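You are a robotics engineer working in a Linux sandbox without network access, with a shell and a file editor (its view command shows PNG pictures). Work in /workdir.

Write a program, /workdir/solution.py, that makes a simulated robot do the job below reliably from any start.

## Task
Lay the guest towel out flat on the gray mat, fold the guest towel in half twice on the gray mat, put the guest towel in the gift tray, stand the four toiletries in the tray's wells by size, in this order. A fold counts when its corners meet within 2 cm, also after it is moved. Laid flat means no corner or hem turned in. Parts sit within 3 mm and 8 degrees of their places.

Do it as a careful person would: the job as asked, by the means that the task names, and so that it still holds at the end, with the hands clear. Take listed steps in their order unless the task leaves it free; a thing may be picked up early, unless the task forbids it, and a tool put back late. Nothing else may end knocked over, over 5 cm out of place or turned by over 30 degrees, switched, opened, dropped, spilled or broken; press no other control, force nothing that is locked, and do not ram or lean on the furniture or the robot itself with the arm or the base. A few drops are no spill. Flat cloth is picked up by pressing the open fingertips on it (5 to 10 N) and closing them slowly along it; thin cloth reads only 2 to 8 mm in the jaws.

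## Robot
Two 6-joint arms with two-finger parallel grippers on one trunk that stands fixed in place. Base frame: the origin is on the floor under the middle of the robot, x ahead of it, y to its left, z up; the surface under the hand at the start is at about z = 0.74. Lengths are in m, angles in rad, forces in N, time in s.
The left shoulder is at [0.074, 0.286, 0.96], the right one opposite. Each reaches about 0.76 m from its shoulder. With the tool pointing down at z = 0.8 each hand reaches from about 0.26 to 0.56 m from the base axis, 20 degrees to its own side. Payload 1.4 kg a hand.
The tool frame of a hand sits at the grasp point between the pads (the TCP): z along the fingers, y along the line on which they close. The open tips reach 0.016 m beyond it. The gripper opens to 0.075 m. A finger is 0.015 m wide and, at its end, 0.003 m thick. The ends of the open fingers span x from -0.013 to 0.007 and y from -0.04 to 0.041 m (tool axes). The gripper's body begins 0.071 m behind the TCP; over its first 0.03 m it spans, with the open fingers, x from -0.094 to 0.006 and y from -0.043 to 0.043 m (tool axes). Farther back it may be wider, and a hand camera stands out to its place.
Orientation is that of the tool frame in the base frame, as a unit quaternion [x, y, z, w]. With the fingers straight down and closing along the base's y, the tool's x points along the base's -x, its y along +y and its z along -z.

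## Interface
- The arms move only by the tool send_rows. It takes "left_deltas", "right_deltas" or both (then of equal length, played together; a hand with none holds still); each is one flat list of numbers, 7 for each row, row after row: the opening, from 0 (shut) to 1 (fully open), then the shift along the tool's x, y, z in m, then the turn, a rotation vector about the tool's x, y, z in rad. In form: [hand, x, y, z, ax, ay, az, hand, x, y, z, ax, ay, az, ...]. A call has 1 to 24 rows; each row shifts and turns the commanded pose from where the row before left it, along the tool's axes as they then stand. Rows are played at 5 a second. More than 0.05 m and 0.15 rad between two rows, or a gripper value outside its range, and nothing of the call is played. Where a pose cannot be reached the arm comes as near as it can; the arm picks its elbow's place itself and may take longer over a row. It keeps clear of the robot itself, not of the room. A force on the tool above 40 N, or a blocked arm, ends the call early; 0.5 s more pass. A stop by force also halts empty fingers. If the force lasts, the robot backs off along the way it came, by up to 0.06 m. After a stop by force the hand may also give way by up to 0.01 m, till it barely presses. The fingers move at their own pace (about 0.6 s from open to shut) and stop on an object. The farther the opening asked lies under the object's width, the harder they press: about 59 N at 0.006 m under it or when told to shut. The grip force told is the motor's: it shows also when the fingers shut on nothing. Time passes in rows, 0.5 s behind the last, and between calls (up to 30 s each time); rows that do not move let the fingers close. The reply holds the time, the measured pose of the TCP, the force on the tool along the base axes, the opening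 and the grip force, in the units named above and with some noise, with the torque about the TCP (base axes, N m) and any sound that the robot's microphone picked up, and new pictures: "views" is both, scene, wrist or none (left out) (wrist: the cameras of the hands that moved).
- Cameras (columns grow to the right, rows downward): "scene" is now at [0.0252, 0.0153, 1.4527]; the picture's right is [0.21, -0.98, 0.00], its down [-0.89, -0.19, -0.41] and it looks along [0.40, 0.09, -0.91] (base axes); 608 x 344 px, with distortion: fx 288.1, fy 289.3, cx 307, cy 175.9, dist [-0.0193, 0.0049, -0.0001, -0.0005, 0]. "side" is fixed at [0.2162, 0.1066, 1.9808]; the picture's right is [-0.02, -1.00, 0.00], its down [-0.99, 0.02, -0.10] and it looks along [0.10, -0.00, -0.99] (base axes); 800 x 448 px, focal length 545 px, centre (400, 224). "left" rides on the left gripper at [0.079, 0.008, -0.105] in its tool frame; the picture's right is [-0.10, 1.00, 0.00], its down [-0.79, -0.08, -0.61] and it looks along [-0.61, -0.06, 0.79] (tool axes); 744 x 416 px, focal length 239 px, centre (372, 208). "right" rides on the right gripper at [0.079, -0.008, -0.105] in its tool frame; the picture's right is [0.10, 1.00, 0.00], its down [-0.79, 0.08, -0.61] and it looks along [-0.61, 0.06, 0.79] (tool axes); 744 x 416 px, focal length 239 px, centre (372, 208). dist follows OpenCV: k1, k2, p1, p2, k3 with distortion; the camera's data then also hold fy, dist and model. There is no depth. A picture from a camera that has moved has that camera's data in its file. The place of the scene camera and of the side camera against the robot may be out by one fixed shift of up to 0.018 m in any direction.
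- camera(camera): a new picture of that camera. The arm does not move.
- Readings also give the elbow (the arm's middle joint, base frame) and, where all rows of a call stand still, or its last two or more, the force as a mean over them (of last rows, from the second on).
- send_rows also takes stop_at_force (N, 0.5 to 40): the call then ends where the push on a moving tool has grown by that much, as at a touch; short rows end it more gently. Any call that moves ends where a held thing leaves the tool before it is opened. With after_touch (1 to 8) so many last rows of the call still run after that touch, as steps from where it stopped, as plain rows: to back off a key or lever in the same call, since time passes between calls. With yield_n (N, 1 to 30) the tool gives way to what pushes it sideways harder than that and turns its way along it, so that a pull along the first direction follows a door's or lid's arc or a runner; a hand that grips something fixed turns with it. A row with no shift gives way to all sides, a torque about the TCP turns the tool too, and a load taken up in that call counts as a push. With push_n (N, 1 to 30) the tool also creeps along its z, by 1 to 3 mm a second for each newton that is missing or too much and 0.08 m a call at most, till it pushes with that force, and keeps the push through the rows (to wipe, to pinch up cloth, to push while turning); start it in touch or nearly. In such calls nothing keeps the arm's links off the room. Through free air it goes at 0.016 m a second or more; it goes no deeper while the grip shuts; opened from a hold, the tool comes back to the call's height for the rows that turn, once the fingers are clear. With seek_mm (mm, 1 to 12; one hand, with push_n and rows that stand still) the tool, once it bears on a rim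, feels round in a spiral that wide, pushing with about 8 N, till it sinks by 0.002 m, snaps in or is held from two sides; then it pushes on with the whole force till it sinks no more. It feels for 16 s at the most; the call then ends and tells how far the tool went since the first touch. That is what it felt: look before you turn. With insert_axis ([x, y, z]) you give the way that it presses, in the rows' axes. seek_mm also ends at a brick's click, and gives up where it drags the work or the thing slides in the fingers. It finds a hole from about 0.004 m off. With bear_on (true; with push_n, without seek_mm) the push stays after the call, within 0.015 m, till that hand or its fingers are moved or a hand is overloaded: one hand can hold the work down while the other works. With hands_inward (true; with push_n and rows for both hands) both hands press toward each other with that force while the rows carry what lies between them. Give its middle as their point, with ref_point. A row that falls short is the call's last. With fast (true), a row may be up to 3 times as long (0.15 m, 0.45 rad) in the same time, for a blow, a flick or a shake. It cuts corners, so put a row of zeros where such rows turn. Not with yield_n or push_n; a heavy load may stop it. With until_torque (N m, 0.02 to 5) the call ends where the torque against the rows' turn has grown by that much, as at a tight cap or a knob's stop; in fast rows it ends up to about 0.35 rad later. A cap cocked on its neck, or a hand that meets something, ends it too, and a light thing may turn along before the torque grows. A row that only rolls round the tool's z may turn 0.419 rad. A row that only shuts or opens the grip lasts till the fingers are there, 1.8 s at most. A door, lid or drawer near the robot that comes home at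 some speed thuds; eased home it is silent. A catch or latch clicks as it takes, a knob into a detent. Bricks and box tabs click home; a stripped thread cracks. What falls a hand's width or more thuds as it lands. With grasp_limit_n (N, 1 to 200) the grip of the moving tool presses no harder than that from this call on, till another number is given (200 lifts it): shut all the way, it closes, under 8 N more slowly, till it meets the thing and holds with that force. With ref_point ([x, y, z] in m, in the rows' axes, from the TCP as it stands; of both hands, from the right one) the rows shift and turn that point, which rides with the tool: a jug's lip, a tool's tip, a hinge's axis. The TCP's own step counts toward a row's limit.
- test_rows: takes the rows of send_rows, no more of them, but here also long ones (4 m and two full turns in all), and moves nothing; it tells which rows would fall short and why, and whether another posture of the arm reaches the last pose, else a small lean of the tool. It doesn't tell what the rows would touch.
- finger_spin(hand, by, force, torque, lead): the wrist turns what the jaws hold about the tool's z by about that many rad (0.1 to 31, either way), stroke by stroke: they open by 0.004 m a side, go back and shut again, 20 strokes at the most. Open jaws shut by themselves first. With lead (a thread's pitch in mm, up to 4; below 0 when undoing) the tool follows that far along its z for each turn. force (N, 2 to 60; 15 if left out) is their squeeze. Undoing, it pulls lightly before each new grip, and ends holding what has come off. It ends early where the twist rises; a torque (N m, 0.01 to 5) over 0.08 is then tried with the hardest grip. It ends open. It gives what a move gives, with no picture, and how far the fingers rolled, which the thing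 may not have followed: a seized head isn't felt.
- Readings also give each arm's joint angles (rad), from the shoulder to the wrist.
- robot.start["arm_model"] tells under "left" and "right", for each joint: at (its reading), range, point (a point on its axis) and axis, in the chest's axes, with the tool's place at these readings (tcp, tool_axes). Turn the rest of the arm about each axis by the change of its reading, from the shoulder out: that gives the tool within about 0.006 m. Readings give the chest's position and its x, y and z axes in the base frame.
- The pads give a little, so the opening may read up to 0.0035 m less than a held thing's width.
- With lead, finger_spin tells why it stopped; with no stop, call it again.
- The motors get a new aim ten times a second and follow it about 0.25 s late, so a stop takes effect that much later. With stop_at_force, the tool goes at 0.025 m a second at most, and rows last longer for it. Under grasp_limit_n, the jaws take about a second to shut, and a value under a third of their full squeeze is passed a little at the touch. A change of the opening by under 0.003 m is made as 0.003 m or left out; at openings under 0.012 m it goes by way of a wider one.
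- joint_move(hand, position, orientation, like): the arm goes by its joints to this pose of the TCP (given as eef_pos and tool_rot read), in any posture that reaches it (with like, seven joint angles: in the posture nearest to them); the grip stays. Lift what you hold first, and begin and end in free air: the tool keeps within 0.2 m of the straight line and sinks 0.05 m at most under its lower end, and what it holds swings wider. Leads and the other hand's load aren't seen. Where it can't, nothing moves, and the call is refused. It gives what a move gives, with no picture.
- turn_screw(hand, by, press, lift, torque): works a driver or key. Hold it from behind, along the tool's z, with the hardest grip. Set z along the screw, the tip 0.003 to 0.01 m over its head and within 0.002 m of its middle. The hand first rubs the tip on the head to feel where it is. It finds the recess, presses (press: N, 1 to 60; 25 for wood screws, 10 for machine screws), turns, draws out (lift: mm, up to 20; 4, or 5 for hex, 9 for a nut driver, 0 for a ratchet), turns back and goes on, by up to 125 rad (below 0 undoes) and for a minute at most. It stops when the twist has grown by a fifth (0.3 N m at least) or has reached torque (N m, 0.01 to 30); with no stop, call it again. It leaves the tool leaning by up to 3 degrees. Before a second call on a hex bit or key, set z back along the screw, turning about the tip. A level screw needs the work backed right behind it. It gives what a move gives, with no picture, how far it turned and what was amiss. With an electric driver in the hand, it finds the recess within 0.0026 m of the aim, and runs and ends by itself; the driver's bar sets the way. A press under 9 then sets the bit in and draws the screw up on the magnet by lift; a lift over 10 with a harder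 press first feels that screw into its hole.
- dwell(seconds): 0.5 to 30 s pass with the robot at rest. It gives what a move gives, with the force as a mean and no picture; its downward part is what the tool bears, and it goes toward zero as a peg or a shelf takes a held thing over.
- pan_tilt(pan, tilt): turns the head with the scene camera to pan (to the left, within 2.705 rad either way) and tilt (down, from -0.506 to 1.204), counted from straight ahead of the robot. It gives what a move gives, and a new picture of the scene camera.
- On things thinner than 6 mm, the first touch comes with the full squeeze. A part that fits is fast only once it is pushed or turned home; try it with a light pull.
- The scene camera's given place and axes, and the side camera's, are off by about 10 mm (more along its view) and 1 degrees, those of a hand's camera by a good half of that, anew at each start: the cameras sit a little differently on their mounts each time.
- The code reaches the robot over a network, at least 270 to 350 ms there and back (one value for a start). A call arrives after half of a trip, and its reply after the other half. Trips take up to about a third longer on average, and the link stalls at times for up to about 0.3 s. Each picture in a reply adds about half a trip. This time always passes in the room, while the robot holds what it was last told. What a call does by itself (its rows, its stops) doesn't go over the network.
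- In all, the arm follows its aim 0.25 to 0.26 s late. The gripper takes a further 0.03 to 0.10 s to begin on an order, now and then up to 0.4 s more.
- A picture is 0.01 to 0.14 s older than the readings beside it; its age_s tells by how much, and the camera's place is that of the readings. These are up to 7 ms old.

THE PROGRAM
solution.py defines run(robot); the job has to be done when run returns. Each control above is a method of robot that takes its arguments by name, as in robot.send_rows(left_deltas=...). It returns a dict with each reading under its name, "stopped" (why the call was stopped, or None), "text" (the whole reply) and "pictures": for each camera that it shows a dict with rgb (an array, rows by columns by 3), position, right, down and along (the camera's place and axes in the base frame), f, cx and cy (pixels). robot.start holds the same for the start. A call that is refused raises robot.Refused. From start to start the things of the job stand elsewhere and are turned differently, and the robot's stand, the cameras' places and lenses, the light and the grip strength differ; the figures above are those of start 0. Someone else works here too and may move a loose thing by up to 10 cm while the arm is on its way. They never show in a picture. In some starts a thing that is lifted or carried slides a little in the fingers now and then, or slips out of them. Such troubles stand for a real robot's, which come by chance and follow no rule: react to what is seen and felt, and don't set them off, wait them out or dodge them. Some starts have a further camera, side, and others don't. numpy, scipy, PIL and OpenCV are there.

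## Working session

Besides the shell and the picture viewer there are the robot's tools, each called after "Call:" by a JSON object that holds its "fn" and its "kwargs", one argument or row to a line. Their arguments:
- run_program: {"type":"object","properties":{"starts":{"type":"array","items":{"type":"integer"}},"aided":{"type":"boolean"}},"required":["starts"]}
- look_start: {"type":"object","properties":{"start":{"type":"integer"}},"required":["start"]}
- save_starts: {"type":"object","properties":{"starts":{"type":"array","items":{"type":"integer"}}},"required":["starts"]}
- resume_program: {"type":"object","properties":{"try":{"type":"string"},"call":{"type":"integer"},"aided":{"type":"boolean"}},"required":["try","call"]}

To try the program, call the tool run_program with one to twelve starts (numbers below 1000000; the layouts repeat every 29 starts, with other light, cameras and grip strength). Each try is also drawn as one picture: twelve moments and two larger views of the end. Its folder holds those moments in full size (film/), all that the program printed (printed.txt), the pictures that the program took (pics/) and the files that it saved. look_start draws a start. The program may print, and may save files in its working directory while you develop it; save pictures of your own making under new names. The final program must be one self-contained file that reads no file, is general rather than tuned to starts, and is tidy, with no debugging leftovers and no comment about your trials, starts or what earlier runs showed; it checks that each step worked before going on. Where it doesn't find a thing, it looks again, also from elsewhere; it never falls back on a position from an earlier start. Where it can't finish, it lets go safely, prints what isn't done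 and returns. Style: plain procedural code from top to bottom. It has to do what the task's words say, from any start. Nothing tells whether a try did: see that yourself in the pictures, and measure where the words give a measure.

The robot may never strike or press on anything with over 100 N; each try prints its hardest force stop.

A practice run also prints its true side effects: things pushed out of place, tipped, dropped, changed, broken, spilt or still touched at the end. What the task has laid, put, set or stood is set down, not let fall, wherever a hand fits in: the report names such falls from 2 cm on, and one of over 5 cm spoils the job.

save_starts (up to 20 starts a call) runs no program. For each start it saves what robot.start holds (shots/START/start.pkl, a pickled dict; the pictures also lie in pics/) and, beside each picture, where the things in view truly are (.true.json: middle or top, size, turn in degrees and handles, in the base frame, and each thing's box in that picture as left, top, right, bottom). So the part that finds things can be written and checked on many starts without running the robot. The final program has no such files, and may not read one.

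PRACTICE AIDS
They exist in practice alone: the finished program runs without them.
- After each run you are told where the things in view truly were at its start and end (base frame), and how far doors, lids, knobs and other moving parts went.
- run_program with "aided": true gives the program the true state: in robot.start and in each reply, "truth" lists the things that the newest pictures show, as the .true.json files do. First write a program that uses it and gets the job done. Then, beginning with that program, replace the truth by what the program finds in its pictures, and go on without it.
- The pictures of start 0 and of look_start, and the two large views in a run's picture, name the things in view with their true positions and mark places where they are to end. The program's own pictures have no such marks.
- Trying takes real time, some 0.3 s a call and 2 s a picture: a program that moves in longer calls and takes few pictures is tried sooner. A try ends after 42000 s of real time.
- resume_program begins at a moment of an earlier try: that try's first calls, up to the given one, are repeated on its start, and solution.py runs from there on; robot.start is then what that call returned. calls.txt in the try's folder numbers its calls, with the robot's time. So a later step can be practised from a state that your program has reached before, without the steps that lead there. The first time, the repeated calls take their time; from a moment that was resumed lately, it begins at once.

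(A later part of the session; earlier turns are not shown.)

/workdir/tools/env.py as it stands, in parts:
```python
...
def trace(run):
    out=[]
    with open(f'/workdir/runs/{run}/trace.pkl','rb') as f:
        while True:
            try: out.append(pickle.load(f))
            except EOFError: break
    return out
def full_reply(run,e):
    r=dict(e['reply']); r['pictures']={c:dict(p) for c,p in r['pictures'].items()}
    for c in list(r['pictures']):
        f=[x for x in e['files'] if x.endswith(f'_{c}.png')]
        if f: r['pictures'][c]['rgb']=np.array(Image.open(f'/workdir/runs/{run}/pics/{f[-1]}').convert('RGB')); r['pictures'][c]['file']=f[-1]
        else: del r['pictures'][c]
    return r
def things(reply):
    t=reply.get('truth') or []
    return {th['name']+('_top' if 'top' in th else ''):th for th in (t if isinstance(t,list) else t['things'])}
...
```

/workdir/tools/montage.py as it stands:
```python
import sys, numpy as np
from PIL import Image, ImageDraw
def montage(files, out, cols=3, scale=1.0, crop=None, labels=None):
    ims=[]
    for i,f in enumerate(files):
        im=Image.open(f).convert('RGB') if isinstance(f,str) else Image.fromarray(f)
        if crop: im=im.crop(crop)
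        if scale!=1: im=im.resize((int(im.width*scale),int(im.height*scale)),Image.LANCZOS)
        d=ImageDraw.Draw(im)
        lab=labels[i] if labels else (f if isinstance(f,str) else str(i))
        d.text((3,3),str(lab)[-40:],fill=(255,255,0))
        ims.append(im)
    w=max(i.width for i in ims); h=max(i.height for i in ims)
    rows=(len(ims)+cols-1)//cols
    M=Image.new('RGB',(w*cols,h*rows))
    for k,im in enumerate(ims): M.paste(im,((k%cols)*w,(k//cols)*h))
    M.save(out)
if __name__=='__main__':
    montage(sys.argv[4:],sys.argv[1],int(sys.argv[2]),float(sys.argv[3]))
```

View /workdir/tmp/a.png

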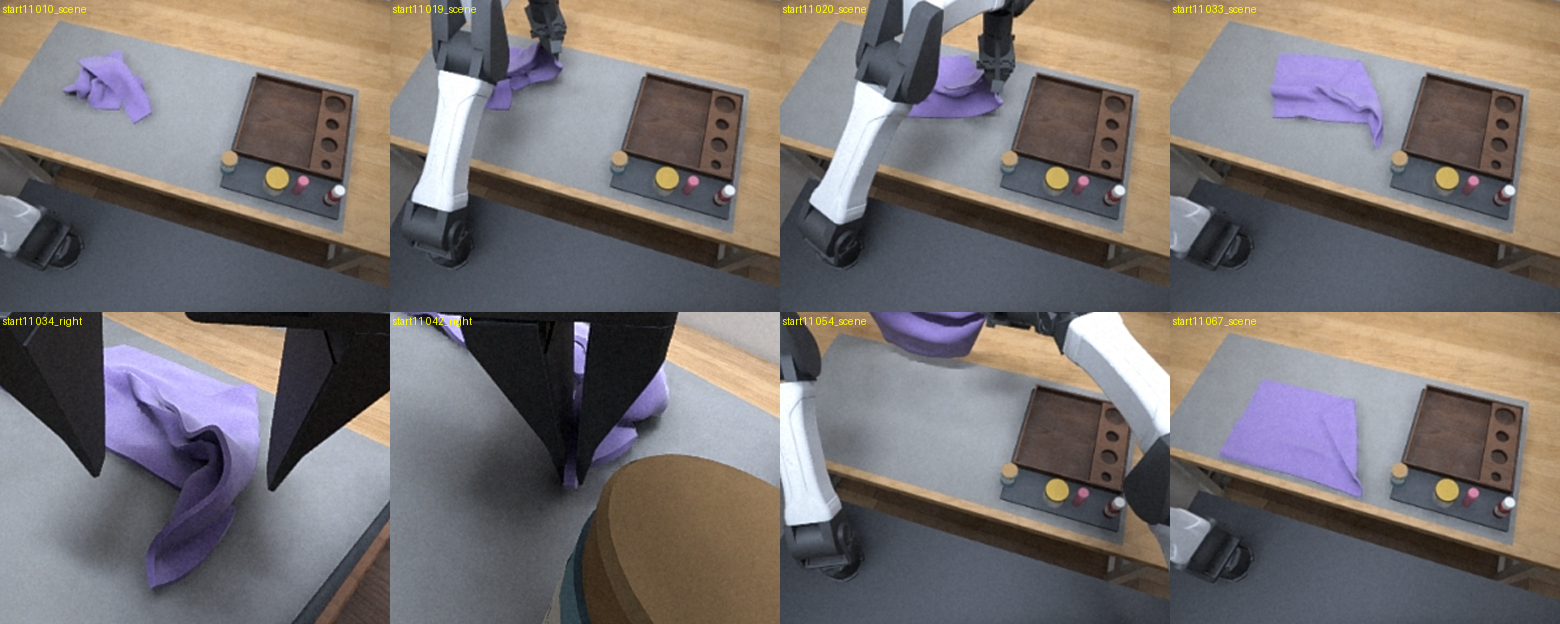

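View /workdir/tmp/b.png

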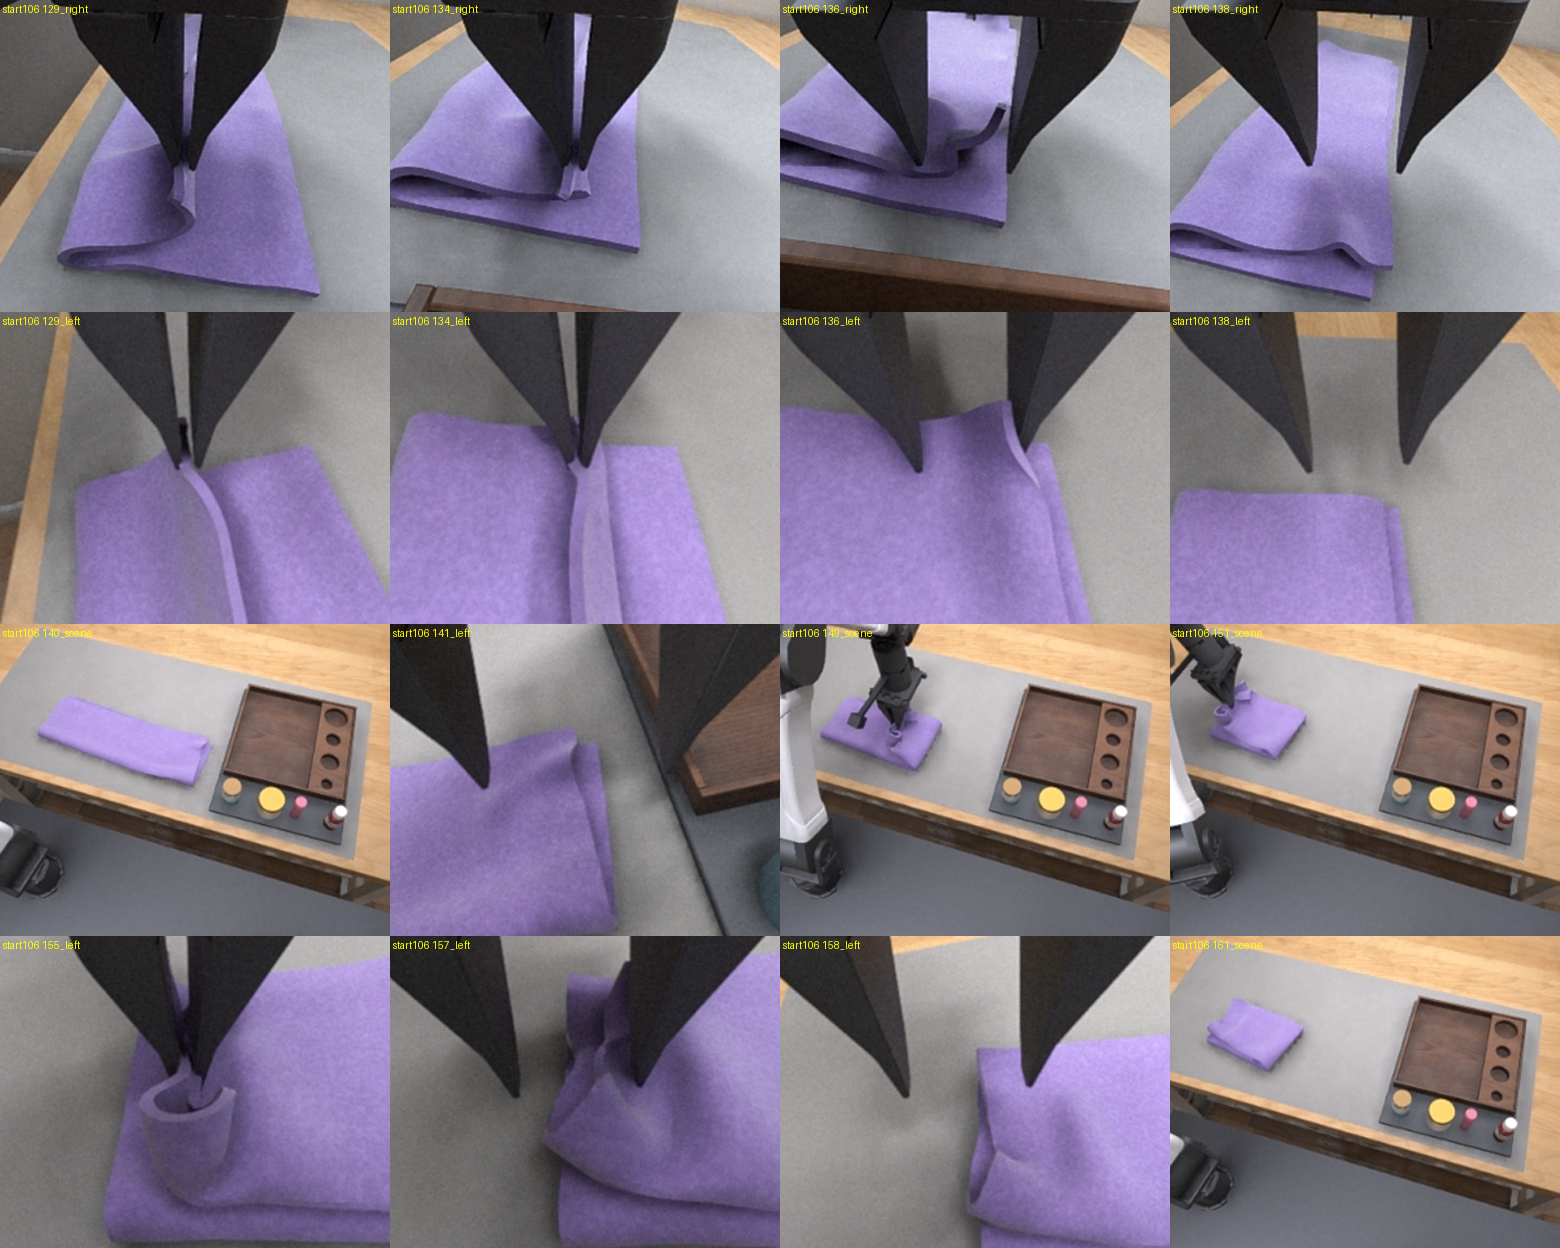

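```bash
cd /workdir; cat tools/env.py; cat src/dev.py; cat > tmp/t10.py <<'E'
import sys; sys.path.insert(0,'/workdir/tools')
from env import *
for run,a,b in (('017_start11',38,48),('017_start43',39,49)):
    tr=trace(run)
    for n in range(a,b):
        r=tr[n]['r'] if 'r' in tr[n] else None
        r=full_reply(run,tr[n]); T=things(r).get('guest towel')
        print(run,n,r.get('time_s'),T and T['own_corners'],r.get('left_eef_pos'),r.get('right_eef_pos'))
E
python3 tmp/t10.py
```

```text
import sys,os,glob,pickle,json,numpy as np
sys.path.insert(0,'/workdir/tools')
from PIL import Image
from montage import montage
import viz
def load_src(*names,g=None):
    for n in names: exec(compile(open(f'/workdir/src/{n}.py').read(),n,'exec'),g)
def trace(run):
    out=[]
    with open(f'/workdir/runs/{run}/trace.pkl','rb') as f:
        while True:
            try: out.append(pickle.load(f))
            except EOFError: break
    return out
def full_reply(run,e):
    r=dict(e['reply']); r['pictures']={c:dict(p) for c,p in r['pictures'].items()}
    for c in list(r['pictures']):
        f=[x for x in e['files'] if x.endswith(f'_{c}.png')]
        if f: r['pictures'][c]['rgb']=np.array(Image.open(f'/workdir/runs/{run}/pics/{f[-1]}').convert('RGB')); r['pictures'][c]['file']=f[-1]
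        else: del r['pictures'][c]
    return r
def things(reply):
    t=reply.get('truth') or []
    return {th['name']+('_top' if 'top' in th else ''):th for th in (t if isinstance(t,list) else t['things'])}
np.set_printoptions(precision=4,suppress=True,linewidth=200)
def draw_edges(g,view,rows,window=3,im=None):
    import cv2
    im=view['rgb'].copy() if im is None else im
    px,n,off,w,inv=g['find_edges'](view,rows,window)
    for p,o,ww,i in zip(px,off,w,inv):
        if i>0: cv2.circle(im,tuple(p.round().astype(int)),1,(0,255,0) if ww>0.3 and abs(o)<1.5 else (255,255,0) if ww>0.3 else (255,0,0),-1)
    return im

# ---- DEV
import os, pickle, time as _time
np.set_printoptions(precision=4,suppress=True,linewidth=200)
def startno(): return int(os.getcwd().split('start')[-1].split('_')[0])
def log(*a):
    with open('log.txt','a') as f: print(f"[{state['reply']['time_s']:.0f}]" if state else '',*a,file=f)
class Spy:
    def __init__(s,robot):
        os.makedirs('pics',exist_ok=True); s.r=robot; s.start=robot.start; s.Refused=robot.Refused; s.seen=set(os.listdir('pics')); s.n=0; s.t0=_time.time(); s.truth=robot.start.get('truth'); s.known={}; s.note(s.truth)
        s.rec('start',{},robot.start,sorted(f for f in s.seen if f.endswith('png')))
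    def note(s,t):
        for th in (t if isinstance(t,list) else t['things']) if t else []:
            if 'centre' in th: s.known[th['name']]=th
    def rec(s,name,kw,r,files):
        d={k:v for k,v in r.items() if k!='pictures'}
        d['pictures']={c:{k:v for k,v in p.items() if k!='rgb'} for c,p in (r.get('pictures') or {}).items()}
        with open('trace.pkl','ab') as f: pickle.dump(dict(n=s.n,call=name,kw=kw,reply=d,files=files,real=_time.time()-s.t0,aim=dict(state.get('aim',{})),mount=dict(state.get('mount',{})),st={k:state.get(k) for k in ('error','head','cast','mat','mount','tray','solids','things')}),f)
    def __getattr__(s,name):
        fn=getattr(s.r,name)
        def call(**kw):
            r=fn(**kw); s.n+=1
            now=set(os.listdir('pics')); files=sorted(f for f in now-s.seen if f.endswith('png')); s.seen=now
            s.rec(name,kw,r,files)
            if r.get('truth'): s.truth=r['truth']; s.note(s.truth)
            hs=[h for h in HANDS if h+'_deltas' in kw]
            with open('log.txt','a') as f:
                print(f"  #{s.n} t={r.get('time_s')} real={_time.time()-s.t0:.0f} {name}",{k:(len(v)//7 if 'deltas' in k else v) for k,v in kw.items()},
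                  *[f"{h[0]} {r[h+'_eef_pos']} F{r[h+'_ft_force']} w{r[h+'_grip_width']} g{r[h+'_finger_force']}" for h in hs if h+'_eef_pos' in r],(r.get('stopped') or '')[:90],['NOTE '+l[:170] for l in r['text'].split('\n') if 'out of reach' in l or 'leant' in l or 'sound' in l or 'thud' in l] or '',files,file=f)
            return r
        return call
def true_thing(name): return state['robot'].known.get(name)
def tw(tag=''):
    T=true_thing('guest towel')
    if T is None: log(tag,'no towel'); return state.get('T')
    c=np.array(T['own_corners']); state['T']=c
    log(tag,'TOWEL',c.tolist(),'open',T['lies_open'],'top',T['top_z'],'edges',np.round(np.linalg.norm(c-np.roll(c,-1,0),axis=1),3),'diag',np.round(np.linalg.norm(c[:2]-c[2:],axis=1),3))
    return c
def truth_solids():
    t,b=true_thing('gift tray'),true_thing('black prep board')
    if t: state['tray']=np.array([*t['centre'][:2],np.radians(t['yaw'])]); state['solids'].update(tray_solids(state['tray']))
    state['solids']['board']=(np.array([*b['centre'][:2],np.radians(b['yaw']+90)]) if b else state['mat']+[-0.01,-0.28,0],BOARD_HALF,0,BOARD_TOP)
    for k in ['hand cream pot','bath salts tube','rose oil vial','balm stick']:
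        t=true_thing(k)
        if t: state['solids'][k]=(np.array([*t['centre'][:2],0]),np.zeros(2),max(t['size'][:2])/2,t['foot_top_z'][1])
def next_job():
    import json,fcntl
    with open('/workdir/tmp/queue.json','r+') as f:
        fcntl.flock(f,fcntl.LOCK_EX); q=json.load(f); job=q.pop(0); f.seek(0); f.truncate(); json.dump(q,f)
    return job
def restore(run):
    t=state['reply']['time_s']; tr=[]
    with open(f'/workdir/runs/{run}/trace.pkl','rb') as f:
        while True:
            try: tr.append(pickle.load(f))
            except EOFError: break
    k=min(range(len(tr)-1),key=lambda k:abs((tr[k]['reply'].get('time_s') or -9)-t))
    state.update({a:b for a,b in tr[k+1]['st'].items() if b is not None}); state['aim']=tr[k+1]['aim']
    state['sent']={h:reading_for(h,*state['aim'][h]) for h in HANDS}
    state['jaw']={h:(0.0 if grip_width(h)<0.015 else min(grip_width(h),JAW)) for h in HANDS}
    for e in tr[:k+1]: state['robot'].note(e['reply'].get('truth'))
    log('restored',run,tr[k]['n'],t,tr[k]['reply']['time_s'])
def play(legs,**k):
    return move({h:[l[h] for l in legs] for h in legs[0]},**k)
017_start11 38 80.4 [[0.591, 0.484, 0.743], [0.407, 0.416, 0.745], [0.383, 0.126, 0.754], [0.502, 0.29, 0.767]] [0.4148, 0.401, 0.7591] [0.3911, 0.1459, 0.7647]
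017_start11 39 82.1 [[0.591, 0.484, 0.743], [0.42, 0.418, 0.744], [0.383, 0.126, 0.754], [0.502, 0.29, 0.767]] [0.4215, 0.4016, 0.7601] [0.391, 0.1458, 0.7647]
017_start11 40 86.0 [[0.381, 0.504, 0.801], [0.389, 0.505, 1.028], [0.375, 0.141, 1.026], [0.414, 0.334, 0.912]] [0.384, 0.4914, 1.0443] [0.3704, 0.1601, 1.042]
017_start11 41 88.6 [[0.647, 0.494, 0.791], [0.597, 0.498, 1.012], [0.594, 0.131, 1.011], [0.634, 0.325, 0.91]] [0.5907, 0.4815, 1.0288] [0.5873, 0.1461, 1.0306]
017_start11 42 90.1 [[0.633, 0.494, 0.789], [0.599, 0.499, 1.013], [0.595, 0.133, 1.013], [0.625, 0.326, 0.909]] [0.5928, 0.4829, 1.0298] [0.5884, 0.1478, 1.0325]
017_start11 43 94.4 [[0.561, 0.502, 0.743], [0.336, 0.5, 0.774], [0.34, 0.133, 0.774], [0.487, 0.301, 0.752]] [0.3289, 0.49, 0.7891] [0.335, 0.1584, 0.7885]
017_start11 44 96.2 [[0.543, 0.511, 0.743], [0.316, 0.505, 0.76], [0.322, 0.137, 0.764], [0.474, 0.308, 0.752]] [0.3142, 0.4931, 0.7724] [0.3176, 0.1623, 0.7773]
017_start11 45 97.2 [[0.532, 0.51, 0.743], [0.306, 0.502, 0.757], [0.313, 0.131, 0.763], [0.465, 0.306, 0.752]] [0.3029, 0.491, 0.77] [0.31, 0.1568, 0.7773]
017_start11 46 98.3 [[0.531, 0.509, 0.743], [0.306, 0.503, 0.759], [0.311, 0.131, 0.767], [0.463, 0.306, 0.752]] [0.3037, 0.4925, 0.7723] [0.3078, 0.1562, 0.7818]
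017_start11 47 99.4 [[0.531, 0.509, 0.743], [0.306, 0.503, 0.76], [0.311, 0.131, 0.767], [0.463, 0.305, 0.752]] [0.3034, 0.4924, 0.7725] [0.3077, 0.1562, 0.7819]
017_start43 39 76.9 [[0.577, 0.513, 0.743], [0.355, 0.428, 0.743], [0.355, 0.148, 0.758], [0.498, 0.322, 0.757]] [0.3622, 0.4122, 0.7561] [0.3683, 0.163, 0.7614]
017_start43 40 78.5 [[0.574, 0.512, 0.743], [0.368, 0.43, 0.744], [0.355, 0.148, 0.758], [0.498, 0.322, 0.757]] [0.3689, 0.413, 0.7569] [0.3683, 0.1628, 0.7615]
017_start43 41 82.6 [[0.395, 0.534, 0.802], [0.352, 0.535, 1.026], [0.341, 0.168, 1.027], [0.355, 0.344, 0.904]] [0.3503, 0.5161, 1.0387] [0.3418, 0.1869, 1.0377]
017_start43 42 85.2 [[0.608, 0.521, 0.784], [0.562, 0.531, 1.007], [0.557, 0.162, 1.012], [0.573, 0.336, 0.897]] [0.5562, 0.5126, 1.02] [0.5555, 0.1781, 1.0248]
017_start43 43 86.6 [[0.59, 0.522, 0.784], [0.565, 0.532, 1.01], [0.558, 0.163, 1.014], [0.567, 0.339, 0.9]] [0.5597, 0.5139, 1.0224] [0.5563, 0.1795, 1.0266]
017_start43 44 90.6 [[0.529, 0.53, 0.743], [0.303, 0.529, 0.771], [0.304, 0.162, 0.779], [0.455, 0.327, 0.752]] [0.296, 0.5137, 0.7848] [0.3015, 0.1848, 0.7878]
017_start43 45 92.5 [[0.508, 0.539, 0.743], [0.281, 0.534, 0.757], [0.287, 0.164, 0.766], [0.441, 0.334, 0.752]] [0.2788, 0.5179, 0.7704] [0.2852, 0.1872, 0.7767]
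017_start43 46 93.5 [[0.505, 0.538, 0.743], [0.278, 0.533, 0.758], [0.281, 0.161, 0.765], [0.437, 0.333, 0.752]] [0.2754, 0.517, 0.771] [0.2794, 0.184, 0.7759]
017_start43 47 94.5 [[0.502, 0.536, 0.743], [0.276, 0.531, 0.758], [0.277, 0.157, 0.768], [0.433, 0.331, 0.752]] [0.2736, 0.5153, 0.7714] [0.2762, 0.1796, 0.7788]
017_start43 48 95.5 [[0.502, 0.536, 0.743], [0.276, 0.53, 0.758], [0.277, 0.156, 0.768], [0.433, 0.331, 0.752]] [0.2734, 0.5151, 0.7715] [0.2761, 0.1795, 0.7787]
```

```bash
cd /workdir; cat > tmp/t11.py <<'E'
import sys; sys.path.insert(0,'/workdir/tools')
from env import *
for pre in sys.argv[1:]:
  for d in sorted(glob.glob(f'runs/{pre}_start*')):
    run=os.path.basename(d); tr=trace(run); out=[]; last=None
    for e in tr:
        T=things(e['reply']).get('guest towel')
        if not T: continue
        c=np.array(T['own_corners'])
        if last is None or np.abs(c-last).max()>0.06:
            out.append('%d:%2.0f/%2.0f/%2.0f'%(e['n'],*(100*np.linalg.norm(c[3]-c[k]) for k in (0,1,2)))); last=c
    print(run,' '.join(out[:14]))
E
python3 tmp/t11.py 017 016 006; python3 - <<'E'
import sys; sys.path.insert(0,'/workdir/tools')
from env import *
import cv2
ims=[np.array(Image.open(f'/workdir/runs/{r}/pics/{f}.png').convert('RGB')) for r,f in (('017_start11','054_scene'),('017_start11','060_left'),('017_start11','064_left'),('017_start11','064_right'))]
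ims=[cv2.resize(i if k==0 else i[::-1,::-1].copy(),(744,416)) for k,i in enumerate(ims)]
montage(ims,'/workdir/tmp/a.png',2)
E
```

```text
017_start106 0: 7/17/23 16:17/17/18 17:18/19/19 18:18/20/23 34:17/19/21 36:15/13/21 51:21/13/22 52:20/11/22 53:25/13/13 77:35/40/23 78:36/40/22 80:37/42/22 104:38/42/21 105:38/37/10
017_start11 0: 7/17/23 15:12/10/17 16:21/17/18 17:21/17/17 40:21/21/23 41:21/20/22 43:21/25/22 50:21/27/25 60:22/15/23 61:20/15/23 62:16/10/ 5
017_start138 0: 7/17/23 15:18/16/17 16:20/14/17 17:21/ 9/ 6 33:19/19/19 35:12/14/14 48:13/15/17 50:19/20/19 51:21/22/18 52:10/15/19 69:19/19/19 71:14/16/14
017_start171 0: 7/17/23 15:17/16/22 16:21/17/23 17:22/17/14 32:19/19/20 33:22/17/18 34:20/ 8/11 50:22/14/18 52:23/16/13 69:20/13/21 71:20/16/16
017_start198 0: 7/17/23 16:12/11/18 17:22/20/19 18:22/19/12 35:16/26/20 36:11/32/15 37: 5/16/16 54: 9/30/11 56: 5/14/13 73:20/31/12 74:14/32/10 75: 8/18/10
017_start213 0: 7/17/23 16:12/13/21 17:19/15/21 18:19/15/11 35:17/18/20 37:13/10/16 51:12/17/23 52:17/11/24 53:15/ 8/15 68:14/10/24 69:16/ 9/23 70:13/ 7/18
017_start253 0: 7/17/23 15:12/11/20 16:20/18/21 17:21/17/11 34:20/30/19 35:17/34/16 36:12/20/18 53:21/34/17 54:24/36/17 55:17/20/17 69:18/34/17 71:17/20/19
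017_start284 0: 7/17/23 16:14/16/22 17:21/20/23 18:21/21/12 34:20/18/10 35:19/30/20 36:18/34/21 37:14/25/21 52:14/22/20 53:18/32/17 54:19/33/17 55:15/28/18 71:19/31/17 72:21/33/18
017_start318 0: 7/17/23 16:18/16/17 17:19/15/18 18:11/16/ 9 34:10/14/ 9 35:24/34/18 36:18/35/15 37: 2/ 8/17 54:22/35/16 55:19/36/16 56:14/ 9/16 73:25/34/17 74:23/35/16 75:14/ 9/16
017_start345 0: 7/17/23 16:17/19/22 17:18/19/22 18:18/21/18 33:16/18/23 34:15/16/23 35: 9/13/23 50:13/19/22 52:11/13/22 66:11/13/21 68:16/16/22 70:14/ 9/20
017_start43 0: 7/17/23 16:16/14/16 17:22/20/19 18:21/19/19 41:22/23/22 42:22/22/21 44:22/25/23 61:24/16/23 62:23/15/22 63:16/ 8/10 78:17/ 6/ 7 79:27/19/25 80:22/15/25 81:14/ 9/13
017_start75 0: 7/17/23 15:15/12/18 16:20/16/19 17:21/16/14 32:18/19/20 34:14/14/15 51:17/17/22 53:18/13/10 68:20/17/20 70:17/14/12
016_start132 0: 7/17/23 16:20/13/24 18:23/10/24 20:24/12/21 21:14/ 5/ 5 32:16/38/16 34:13/25/13 36:17/38/17 38:17/29/10 40:18/37/18 42:26/40/15 44:17/38/15 46:24/33/16 55:36/42/23
016_start163 0: 7/17/23 15:20/11/24 16:20/10/24 17:29/10/16 19:19/11/22 21:17/12/19 23:18/ 8/24 25:21/ 8/19 27:18/ 9/23 29:23/13/18 31:18/ 8/24 33:23/ 9/18 35:20/ 9/24 37:28/16/16
016_start194 0: 7/17/23 15:19/ 9/23 17:19/15/19 19:19/ 9/24 21:24/ 7/21 23:21/10/23 25:25/10/20 27:23/13/21 28: 9/ 3/ 5 30: 9/ 3/ 9 39:18/35/16 41:21/30/22 43:19/36/18 45:20/37/19
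016_start224 0: 7/17/23 15:21/10/23 17:22/19/17 19:20/10/23 21:18/20/17 23:21/11/24 24:21/11/23 25:20/19/18 27:20/11/23 29:16/16/21 31:19/13/24 33:13/14/24 35:20/11/23 37:26/14/18
016_start256 0: 7/17/23 16:19/ 9/21 18:13/14/22 20:19/11/22 22:16/19/18 24:20/11/22 26:16/18/18 34:37/43/23 36:38/43/25 60:37/41/21 61:37/37/ 9 68:37/36/ 4 78:36/26/ 3 79:22/19/ 3
016_start288 0: 7/17/23 15:19/ 9/22 16: 8/ 3/ 4 27: 6/16/17 28: 6/17/19 30: 6/23/18 32: 6/17/18 34: 6/21/20 36: 6/15/16 38: 9/18/15 40: 7/15/18 42: 5/20/20 44: 6/16/20 46: 5/20/19
016_start296 0: 7/17/23 15:19/ 9/23 16: 8/ 4/ 4 31: 8/ 4/ 6 33:33/28/16 35:33/30/ 9 37:32/28/ 7 38:28/27/11 39:11/12/ 3
016_start3 0: 7/17/23 16:20/12/25 18:15/ 9/24 20:22/10/25 22:20/ 2/23 24:20/10/25 25: 7/ 9/ 3 30: 7/ 9/ 5
016_start327 0: 7/17/23 16:20/13/25 18:17/11/22 20:21/10/25 21:22/10/25 22:25/ 7/19 24:20/10/25 25:15/ 8/12 30:15/ 8/17 35:26/16/ 1
016_start34 0: 7/17/23 15:19/10/23 17:13/19/17 19:19/14/22 21:13/16/19 23:20/16/22 25:17/18/20 27:20/16/22 29:15/19/19 31:19/15/21 32: 5/19/ 3 43:17/38/13 44:19/39/12 46:24/34/ 6
016_start68 0: 7/17/23 15:20/12/26 17:20/ 6/13 34:10/ 8/23 36:15/ 7/20 38:12/ 5/17 40:14/ 7/23 42:11/ 4/21 44:15/ 6/25 46:11/ 4/20 48:16/ 5/24 50:12/ 4/18 52:15/ 5/23 54:11/ 4/18
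016_start99 0: 7/17/23 15:20/13/25 17:19/10/18 19:21/12/24 21:24/17/20 23:21/13/25 25:26/14/18 27:21/12/25 29:28/15/17 31:21/12/25 33:26/16/17 35:21/13/25 37:25/16/17 52:22/18/23
006_start0 0: 7/17/23 15: 5/13/24 16:13/ 5/25 46:24/17/21 47:20/11/18
006_start100 0: 7/17/23
006_start117 0: 7/17/23 15:12/11/21 16:10/ 5/23 27:29/13/22 28:28/18/17 39:27/19/20 40:22/18/16 51:26/18/17
006_start151 0: 7/17/23
006_start189 0: 7/17/23
006_start219 0: 7/17/23 14:13/21/21 15:13/20/25 49:31/42/26 50:14/37/26 51:18/37/25
006_start257 0: 7/17/23
006_start269 0: 7/17/23
006_start31 0: 7/17/23
006_start312 0: 7/17/23 14:14/21/20 15:12/25/25 26:35/39/20 28:38/42/21
006_start329 0: 7/17/23
006_start62 0: 7/17/23
```

View /workdir/tmp/a.png

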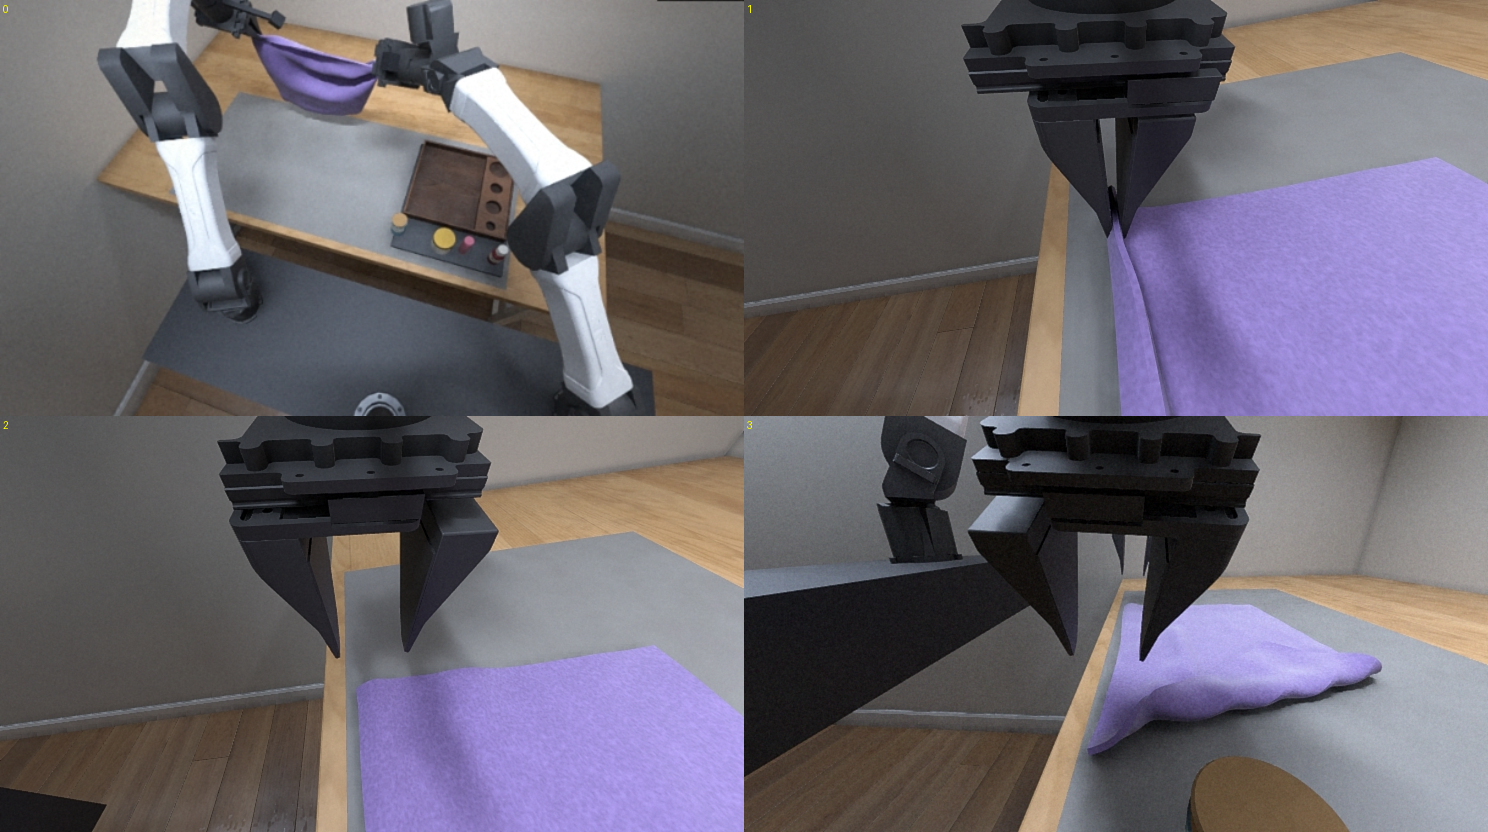

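```bash
cd /workdir; grep -n -B6 -A3 "force" runs/017_start43/log.txt | cut -c1-330 | head -30; for r in 11 43 75 106 138 171 198 213 253 284 345; do echo == $r; awk '/look1 TOWEL/{f=1} f&&/pair|hem/{print} /hem/{if(f)exit}' runs/017_start$r/log.txt; done; cat src/g_towel.py src/f_hand.py
```

```text
99-  #55 t=111.0 real=415 send_rows {'left_deltas': 3} l [0.2509, 0.195, 0.7685] F[0.5, 1.5, 2.9] w0.0381 g0.0   []
100-  #56 t=112.0 real=419 send_rows {'left_deltas': 1} l [0.258, 0.1874, 0.7656] F[-3.2, 2.9, 2.3] w0.0381 g0.0   []
101-  #57 t=113.1 real=424 send_rows {'left_deltas': 1} l [0.2591, 0.1883, 0.766] F[3.6, -2.0, -3.1] w0.0381 g0.0   []
102-  #58 t=115.7 real=437 send_rows {'push_n': 6.5, 'left_deltas': 9, 'views': 'wrist'} l [0.2584, 0.1882, 0.7595] F[3.4, 0.1, -1.6] w0.0381 g0.1   ['073_left.png']
103-[116] down left [ 0.0025 -0.001   0.0016] [ 1.5771 -0.0976 -0.0093] [3.4, 0.1, -1.6]
104-  #59 t=118.1 real=450 send_rows {'left_deltas': 7} l [0.2648, 0.1852, 0.7581] F[-4.7, 6.5, 27.8] w0.0129 g1.7   []
105:  #60 t=119.1 real=457 send_rows {'left_deltas': 4, 'views': 'wrist'} l [0.2697, 0.183, 0.7599] F[0.5, 0.4, 1.0] w0.0039 g56.4 stopped in row 2 (left hand): the force on the tool passed its limit at 47 N (the readings  ['076_left.png']
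106-[119] closed left [ 0.0005 -0.0066  0.0011] 0.0039 [0.5, 0.4, 1.0]
107-[119] anchor [0.354  0.1667 0.1918] 0.0 [0.1918 0.     0.    ]
108-  #61 t=123.4 real=481 send_rows {'left_deltas': 16, 'views': 'scene'} l [0.4842, 0.1425, 1.0816] F[-7.8, 0.7, -6.5] w0.0039 g56.2   ['077_scene.png']
== 11
[54] pair C- 0.275 0.304 0.029 0.87 2.18 0.89 0.98
[54] pair CA 0.404 0.544 0.149 0.87 1.72 0.51 0.7
[54] pair -A 0.228 0.24 0.007 2.18 1.72 1.0 1.0
[54] pair -B 0.285 0.468 0.165 2.18 1.82 0.7 0.6
[54] pair BC 0.28 0.338 0.053 1.82 0.87 0.96 0.62
[54] hem 0.7187886552931955
== 43
[53] pair C- 0.279 0.304 0.014 0.79 2.2 0.98 0.99
[53] pair -A 0.236 0.252 0.01 2.2 1.74 1.0 1.0
[53] pair -B 0.308 0.52 0.189 2.2 1.85 0.56 0.59
[53] pair AB 0.252 0.268 0.012 1.74 1.85 0.99 1.0
[53] pair BC 0.277 0.33 0.059 1.85 0.79 0.97 0.64
[53] hem 0.7107886552931955
== 75
[50] pair C- 0.266 0.302 0.039 1.42 2.22 0.85 0.91
[50] pair CA 0.372 0.53 0.153 1.42 1.7 0.4 0.66
[50] pair -B 0.302 0.502 0.179 2.22 1.82 0.6 0.65
[50] pair AB 0.254 0.274 0.014 1.7 1.82 0.99 1.0
[50] hem inf
== 106
[56] pair C- 0.27 0.292 0.013 1.14 2.03 1.0 0.98
[56] pair CA 0.385 0.542 0.165 1.14 1.77 0.73 0.66
[56] pair -A 0.238 0.25 0.011 2.03 1.77 1.0 1.0
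[56] pair -B 0.29 0.52 0.194 2.03 1.84 0.57 0.47
[56] pair AB 0.247 0.27 0.02 1.77 1.84 0.97 0.98
[56] hem inf
== 138
[53] pair B- 0.233 0.406 0.112 1.82 2.13 0.94 0.46
[53] pair CA 0.276 0.454 0.135 1.71 1.76 0.03 0.67
[53] pair -B 0.233 0.46 0.162 2.13 1.82 0.56 0.25
[53] pair AB 0.231 0.27 0.049 1.76 1.82 0.93 0.86
[53] pair AC 0.276 0.412 0.095 1.76 1.71 0.75 1.0
[53] hem inf
== 171
[52] pair C- 0.279 0.338 0.056 1.72 2.23 0.66 0.77
[52] pair -B 0.307 0.496 0.17 2.23 1.82 0.57 0.75
[52] pair AC 0.331 0.454 0.11 1.73 1.72 0.89 0.99
[52] pair AB 0.248 0.266 0.005 1.73 1.82 1.0 1.0
[52] pair B- 0.307 0.526 0.158 1.82 2.23 0.58 0.34
[52] hem inf
== 198
[54] pair C- 0.251 0.322 0.067 2.06 2.12 0.47 0.84
[54] pair -A 0.23 0.246 0.007 2.12 1.71 1.0 1.0
[54] pair -B 0.318 0.524 0.183 2.12 1.79 0.59 0.66
[54] pair AC 0.324 0.478 0.133 1.71 2.06 0.81 1.0
[54] pair AB 0.256 0.278 0.01 1.71 1.79 1.0 1.0
[54] pair B- 0.318 0.522 0.165 1.79 2.12 0.67 0.43
[54] hem inf
== 213
[52] pair C- 0.251 0.334 0.073 1.67 2.21 0.39 0.84
[52] pair -A 0.222 0.242 0.007 2.21 1.71 1.0 1.0
[52] pair -B 0.279 0.446 0.152 2.21 1.88 0.7 0.71
[52] pair AC 0.308 0.408 0.099 1.71 1.67 0.87 0.86
[52] pair B- 0.279 0.538 0.184 1.88 2.21 0.63 0.34
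[52] hem inf
== 253
[52] pair -A 0.327 0.468 0.14 1.91 1.72 0.81 0.71
[52] pair -A 0.222 0.238 0.009 2.13 1.72 1.0 1.0
[52] pair -B 0.304 0.512 0.182 2.13 1.84 0.55 0.64
[52] pair A- 0.327 0.504 0.164 1.72 1.91 0.71 0.47
[52] pair AB 0.254 0.274 0.011 1.72 1.84 1.0 1.0
[52] pair B- 0.304 0.46 0.144 1.84 2.13 0.71 0.51
[52] hem inf
== 284
[54] pair -A 0.242 0.262 0.015 2.24 1.69 0.98 1.0
[54] pair -B 0.32 0.526 0.185 2.24 1.81 0.48 0.69
[54] pair AB 0.248 0.264 0.004 1.69 1.81 1.0 1.0
[54] pair B- 0.32 0.478 0.141 1.81 2.24 0.67 0.42
[54] hem inf
== 345
[54] pair C- 0.27 0.302 0.044 1.49 1.57 0.96 0.92
[54] pair -A 0.226 0.248 0.01 1.57 1.79 0.97 0.98
[54] pair -B 0.29 0.518 0.19 1.57 1.81 0.75 0.49
[54] pair AC 0.285 0.354 0.055 1.79 1.49 0.92 1.0
[54] pair AB 0.252 0.27 0.021 1.79 1.81 0.98 0.98
[54] pair B- 0.29 0.386 0.081 1.81 1.57 0.78 0.82
[54] hem inf

# ---------------------------------------------------------------- seeing the towel

LONG, SHORT, CLOTH_TOP = 0.376, 0.258, 0.745


def cloth(view):
    glare = (view["rgb"][..., 2] > 245) * (view["yellow"] < -0.04)
    return ramp(np.maximum(-view["yellow"], 2.6 * view["red"] * glare), 0.12, 0.22) * (view["red"] > -0.05) * ~view["hidden"]


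def outline(view, centre, size, cell, z=CLOTH_TOP):
    """The rim of the largest patch of cloth around a place, anticlockwise, and which of its points are really seen."""
    grid = plan_grid(cell, centre - size, centre + size)
    pixels = project(view, at(grid, z))
    mask = grown(grown(sample(cloth(view), pixels) > 0.5, 1), -1)
    rims = cv2.findContours(mask.astype(np.uint8), cv2.RETR_EXTERNAL, cv2.CHAIN_APPROX_NONE)[0]
    rim = max(rims, key=cv2.contourArea)[:, 0, ::-1] if rims else []
    if len(rim) * cell < 0.08:
        return None, None
    blind = sample(view["hidden"], pixels, 1.0) > 0
    blind[[0, -1]] = blind[:, [0, -1]] = True
    points, shown = grid[rim[:, 0], rim[:, 1]], ~grown(blind, 3)[rim[:, 0], rim[:, 1]]
    run = np.append(0, np.cumsum(length(np.roll(points, -1, 0) - points)))
    even = np.searchsorted(run, np.arange(0, run[-1], 0.002)) % len(points)
    points, shown = points[even], shown[even]
    return (points, shown) if area(points) > 0 else (points[::-1], shown[::-1])


def area(rim):
    return 0.5 * (left_of(rim) * np.roll(rim, -1, 0)).sum()


def tips(rim, shown):
    """The rim's pointed places: where, their angle, and which way the rim runs on from them and back."""
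    span = min(16, len(rim) // 5)
    ahead, behind = unit(np.roll(rim, -span, 0) - rim), unit(np.roll(rim, span, 0) - rim)
    angle = np.arctan2((left_of(ahead) * behind).sum(1), (ahead * behind).sum(1)) % (2 * np.pi)
    sharpest = (angle == ndimage.minimum_filter1d(angle, span, mode="wrap")) & (angle < 2.3) & shown
    found = []
    for k in np.nonzero(sharpest)[0]:
        around = np.roll(rim, span + 2 - k, 0)[:2 * span + 5]
        on, back = unit(around[-3:].mean(0) - around[span + 5:span + 8].mean(0)), unit(around[:3].mean(0) - around[span - 3:span].mean(0))
        nose = around[span - 3:span + 8]
        found.append(dict(at=nose[np.argmin(nose @ (on + back))], angle=angle[k], index=k, on=on, back=back))
    return found


def towel_outline(z=CLOTH_TOP):
    return outline(look("scene"), state["mat"][:2], 0.6, 0.002, z)


def drift(view, rim, spot, size, z=CLOTH_TOP):
    """How far a hand camera sees the cloth around a spot shifted from this rim; None where they don't match."""
    near, shown = outline(view, spot, size + 0.03, 0.0015, z)
    near = [] if near is None else near[shown & (length(near - spot) < size)]
    if len(near) < 15:
        return None
    tree, shift = cKDTree(np.vstack([rim, (rim + np.roll(rim, 1, 0)) / 2])), np.zeros(2)
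    for cell, blur in ((0.003, 0.005), (0.0005, 0.003)):
        shifts = shift + plan_grid(cell, [-6 * cell] * 2, [6.5 * cell] * 2).reshape(-1, 2)
        match = np.exp(-0.5 * (tree.query(near - shifts[:, None])[0] / blur) ** 2).mean(1)
        shift = shifts[np.argmax(match - (length(shifts) / 0.05) ** 2)]
    return shift if match.max() > 0.35 else None


def bow(rim, a, b):
    """How far the rim strays from the straight line between two of its points."""
    first, last = (np.argmin(length(rim - p)) for p in (a, b))
    between = np.roll(rim, -first, 0)[:(last - first) % len(rim) + 1]
    return np.abs((between - a) @ left_of(unit(b - a))).max()


def corners_of(rim):
    """Where the sides of a four-sided rim meet: near left, near right, far right, far left."""
    angle = wrap(np.radians(cv2.minAreaRect(rim.astype(np.float32))[2]), np.pi / 2)
    corners = []
    for k in np.argmax(rim @ ray(angle + np.pi * np.array([0.75, 1.25, 1.75, 0.25])).T, 0):
        around = np.roll(rim, -k, 0)
        sides = [cv2.fitLine(part.astype(np.float32), cv2.DIST_L2, 0, 1e-4, 1e-4)[:, 0] for part in (around[7:35], around[-34:-6])]
        normals = np.array([left_of(side[:2]) for side in sides])
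        square = abs(np.linalg.det(normals)) > 0.7
        corners.append(np.linalg.solve(normals, [n @ side[2:] for n, side in zip(normals, sides)]) if square else rim[k])
    return np.array(corners, float)


def unevenness(rim, shown, size):
    """How far the rim is from a rectangle of this size (ahead, sideways); 1 is the limit."""
    corners = corners_of(rim)
    after = np.roll(corners, -1, 0)
    sides = length(after - corners) - np.tile(size[::-1] - 0.007, 2)
    diagonals = length(corners[:2] - corners[2:]) - length(size - 0.007)
    cut = cKDTree(rim).query(corners)[0]
    bows = [bow(rim, a, b) for a, b in zip(corners, after)]
    return np.array([np.abs(sides).max() / 0.015, np.abs(diagonals).max() / 0.018, cut.max() / 0.0088, max(bows) / 0.016, 2.0 * (~shown).any()])


def near_hem(rim, found):
    """The two corners of a clean long hem that faces the robot, left one first, or None."""
    pairs = []
    for a in found:
        for b in found:
            hem = b["at"] - a["at"]
            if LONG - 0.04 < length(hem) < LONG + 0.02 and unit(hem)[1] < -0.7:
                blunt = max(abs(a["angle"] - 1.57), abs(b["angle"] - 1.57))
                pairs.append((abs(length(hem) - LONG) / 0.04 + bow(rim, a["at"], b["at"]) / 0.04 + blunt / 0.8, a, b))
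    score, a, b = min(pairs, key=lambda pair: pair[0], default=(np.inf, None, None))
    return (a, b) if score < 1.7 else None


def corner_near(view, guess, ahead, outward):
    """Where a hand camera sees the corner that points ahead and outward, near a guess; None if it doesn't."""
    rim, shown = outline(view, guess, 0.09, 0.0015)
    if rim is None or not shown.any():
        return None
    a, b = ((rim[shown] - guess) @ np.column_stack([ahead, outward])).T
    tip = np.argmax(a + 0.6 * b)
    hem = a[(np.abs(b - b[tip] + 0.025) < 0.017) & (np.abs(a - a[tip]) < 0.012)]
    side = b[(np.abs(a - a[tip] + 0.017) < 0.01) & (np.abs(b - b[tip]) < 0.01)]
    return guess + ahead * np.median(hem) + outward * np.median(side) if min(len(hem), len(side)) > 3 else None


# ---------------------------------------------------------------- room for the hands

PLATE_EDGE, PLATE_TOP, PLATE_HALF = 0.16, 0.875, 0.45
SAFE, ROLL = 0.875, 1.95
EASES = np.stack(np.meshgrid([0, 0.12, -0.12, 0.25, -0.25, 0.45, -0.45, 0.7, -0.7], np.arange(-18, 19) * 0.08,
                             np.arange(-18, 19) * 0.08), -1).reshape(-1, 3)


def grip_axes(angles):
    """Tool axes from yaw, cant (the fingers lean along their closing line) and tilt (they lean toward the yaw)."""
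    return Rotation.from_euler("ZXY", np.asarray(angles, float) * [1, 1, -1] + [0, 0, np.pi]).as_matrix()


def grip_angles(R):
    yaw, cant, rest = Rotation.from_matrix(R).as_euler("ZXY")
    return np.array([yaw, cant, wrap(np.pi - rest)])


def box_points(low, high, count):
    grid = np.stack(np.meshgrid(*[np.linspace(a, b, n) for a, b, n in zip(low, high, count)], indexing="ij"), -1)
    return grid[((grid == low) | (grid == high)).any(-1)]


def hand_points(hand, jaw):
    """Points on the fingers, the gripper's body, the camera and the wrist, in the tool frame."""
    along = np.linspace(0.15, 1, 6)[:, None, None]
    base = box_points([-0.06, 0, -0.06], [0.013, 0.024, -0.06], (4, 2, 1))
    tip = np.column_stack([np.interp(base[:, 0], [-0.06, 0.013], [-0.007, 0.007]), base[:, 1] / 8, np.full(len(base), TIP)])
    finger = (tip + along * (base - tip)).reshape(-1, 3) + [0, jaw / 2, 0]
    camera = box_points([-0.012] * 3, [0.012] * 3, (2, 2, 2)) @ turn([0, 0.66, 0])
    camera = np.vstack([camera, np.outer([0.3, 0.6], [-0.09, 0, 0.02])]) + [0.088, 0.009 * SIDE[hand], -0.116]
    ring = at(ray(np.arange(8) * np.pi / 4) * 0.04, 0.0) + WRIST * [1, 1, 0]
    return np.vstack([finger, finger * [1, -1, 1], box_points([-0.1, -0.058, -0.105], [0.012, 0.058, -0.062], (5, 5, 2)),
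                      camera, ring - UP * 0.13, ring - UP * 0.17, ring - UP * 0.21])


def clearance(points, without=()):
    """How far points are from the table, the robot's plate and all that stands on the table."""
    x, z = points[..., 0], points[..., 2]
    gap = np.minimum(z - MAT_TOP, np.maximum(x - PLATE_EDGE, np.maximum(z - PLATE_TOP, np.abs(points[..., 1]) - PLATE_HALF)))
    for name, (pose, half, rounding, top) in state["solids"].items():
        low = z < top + 0.02
        if name not in without and low.any():
            beside = box_distance(in_frame(points[low], pose), half) - rounding
            gap[low] = np.minimum(gap[low], np.maximum(beside, z[low] - top))
    return gap


def shortfall(hand, tips, axes, jaw=0.0, without=()):
    """By how much fingertip poses miss the arm's reach or the room that the hand needs; zero where they don't."""
    places = tips - axes[..., 2] * TIP
    lack = np.maximum(1 - reach_margin(hand, places, axes) / 0.09, 0)
    tried = np.argsort(lack, kind="stable")[:np.clip((lack == 0).sum(), 12, 300)]
    points = hand_points(hand, jaw)
    room = clearance(places[tried, None] + points @ axes[tried].transpose(0, 2, 1), without)
    lack += 20
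    lack[tried] += np.maximum(np.minimum(0.007, (TIP - points[:, 2]) * 0.1) - room, 0).max(-1) / 0.005 - 20
    return np.where(lack < 1e-9, 0.0, lack)


def cheapest(options, cost, lack_of):
    """The cheapest option that lacks nothing, and its cost; failing that, the nearest one, at a cost above 10."""
    best = None, np.inf
    for part in filter(len, np.split(np.argsort(cost), [1, 40, 300, 1200, 4000])):
        lack = lack_of(options[part])
        price = np.where(lack > 0, 10 + lack + 0.1 * cost[part], cost[part])
        if price.min() < best[1]:
            best = options[part[price.argmin()]], price.min()
        if best[1] < 10:
            break
    return best


def eased(hand, tip, wish, jaw=0.0, without=()):
    """The angles nearest to the wished ones that reach and room allow at a fingertip place, and their cost."""
    yaw = bearing(hand, tip) + np.clip(wrap(wish[0] - bearing(hand, tip)), -ROLL, ROLL)
    options = np.array([yaw, wish[1], wish[2]]) + EASES
    cost = length(EASES * [1.2, 0.45, 1]) + 5 * (np.abs(options[:, 1]) > 1.45)
    return cheapest(options, cost, lambda angles: shortfall(hand, tip, grip_axes(angles), jaw, without))


def tip_step(tip, R, jaw=None, rows=1):
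    return step(np.asarray(tip) - R[:, 2] * TIP, R, jaw, rows)


def air_step(hand, tip, wish, jaw=None, rows=1):
    angles = eased(hand, tip, wish, state["jaw"][hand] if jaw is None else jaw)[0]
    return tip_step(tip, grip_axes(angles), jaw, rows)


def aimed_tip(hand):
    p, R = state["aim"][hand]
    return p + R[:, 2] * TIP


def unwound(hand, tip, angles):
    """The angles with the yaw as the wrist has to turn to it."""
    return np.array([bearing(hand, tip) + wrap(angles[0] - bearing(hand, tip)), angles[1], angles[2]])


def aimed_angles(hand):
    return unwound(hand, aimed_tip(hand), grip_angles(state["aim"][hand][1]))


def way(hand, tip, wish, jaw=None, height=SAFE, legs=4):
    """A path over everything on the table to a fingertip place."""
    start, first, last = aimed_tip(hand), aimed_angles(hand), unwound(hand, tip, wish)
    near = length(tip[:2] - start[:2]) < 0.04 and abs(last[0] - first[0]) < 0.3
    over0, over1 = (at(p, max(p[2], 0 if near else height)) for p in (start, tip))
    path = [air_step(hand, over0 + (over1 - over0) * t, first + (last - first) * t, jaw if t == 1 else None)
            for t in np.linspace(0, 1, legs + 1)]
    return path + [air_step(hand, tip, wish, jaw)]


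def travel(goals, jaw=None, views=None, speed=0.09):
    """Take hands to their goals (fingertip place and wished angles) by way of a safe height."""
    return move({h: way(h, np.asarray(tip, float), wish, jaw) + [step()] for h, (tip, wish) in goals.items()}, speed, views)


def park(hands, views=None):
    away = [h for h in hands if length(state["aim"][h][0] - PARK[h][0]) > 0.03]
    return not away or travel({h: (PARK[h][0] - UP * TIP, grip_angles(PARK[h][1])) for h in away}, JAW, views)
```

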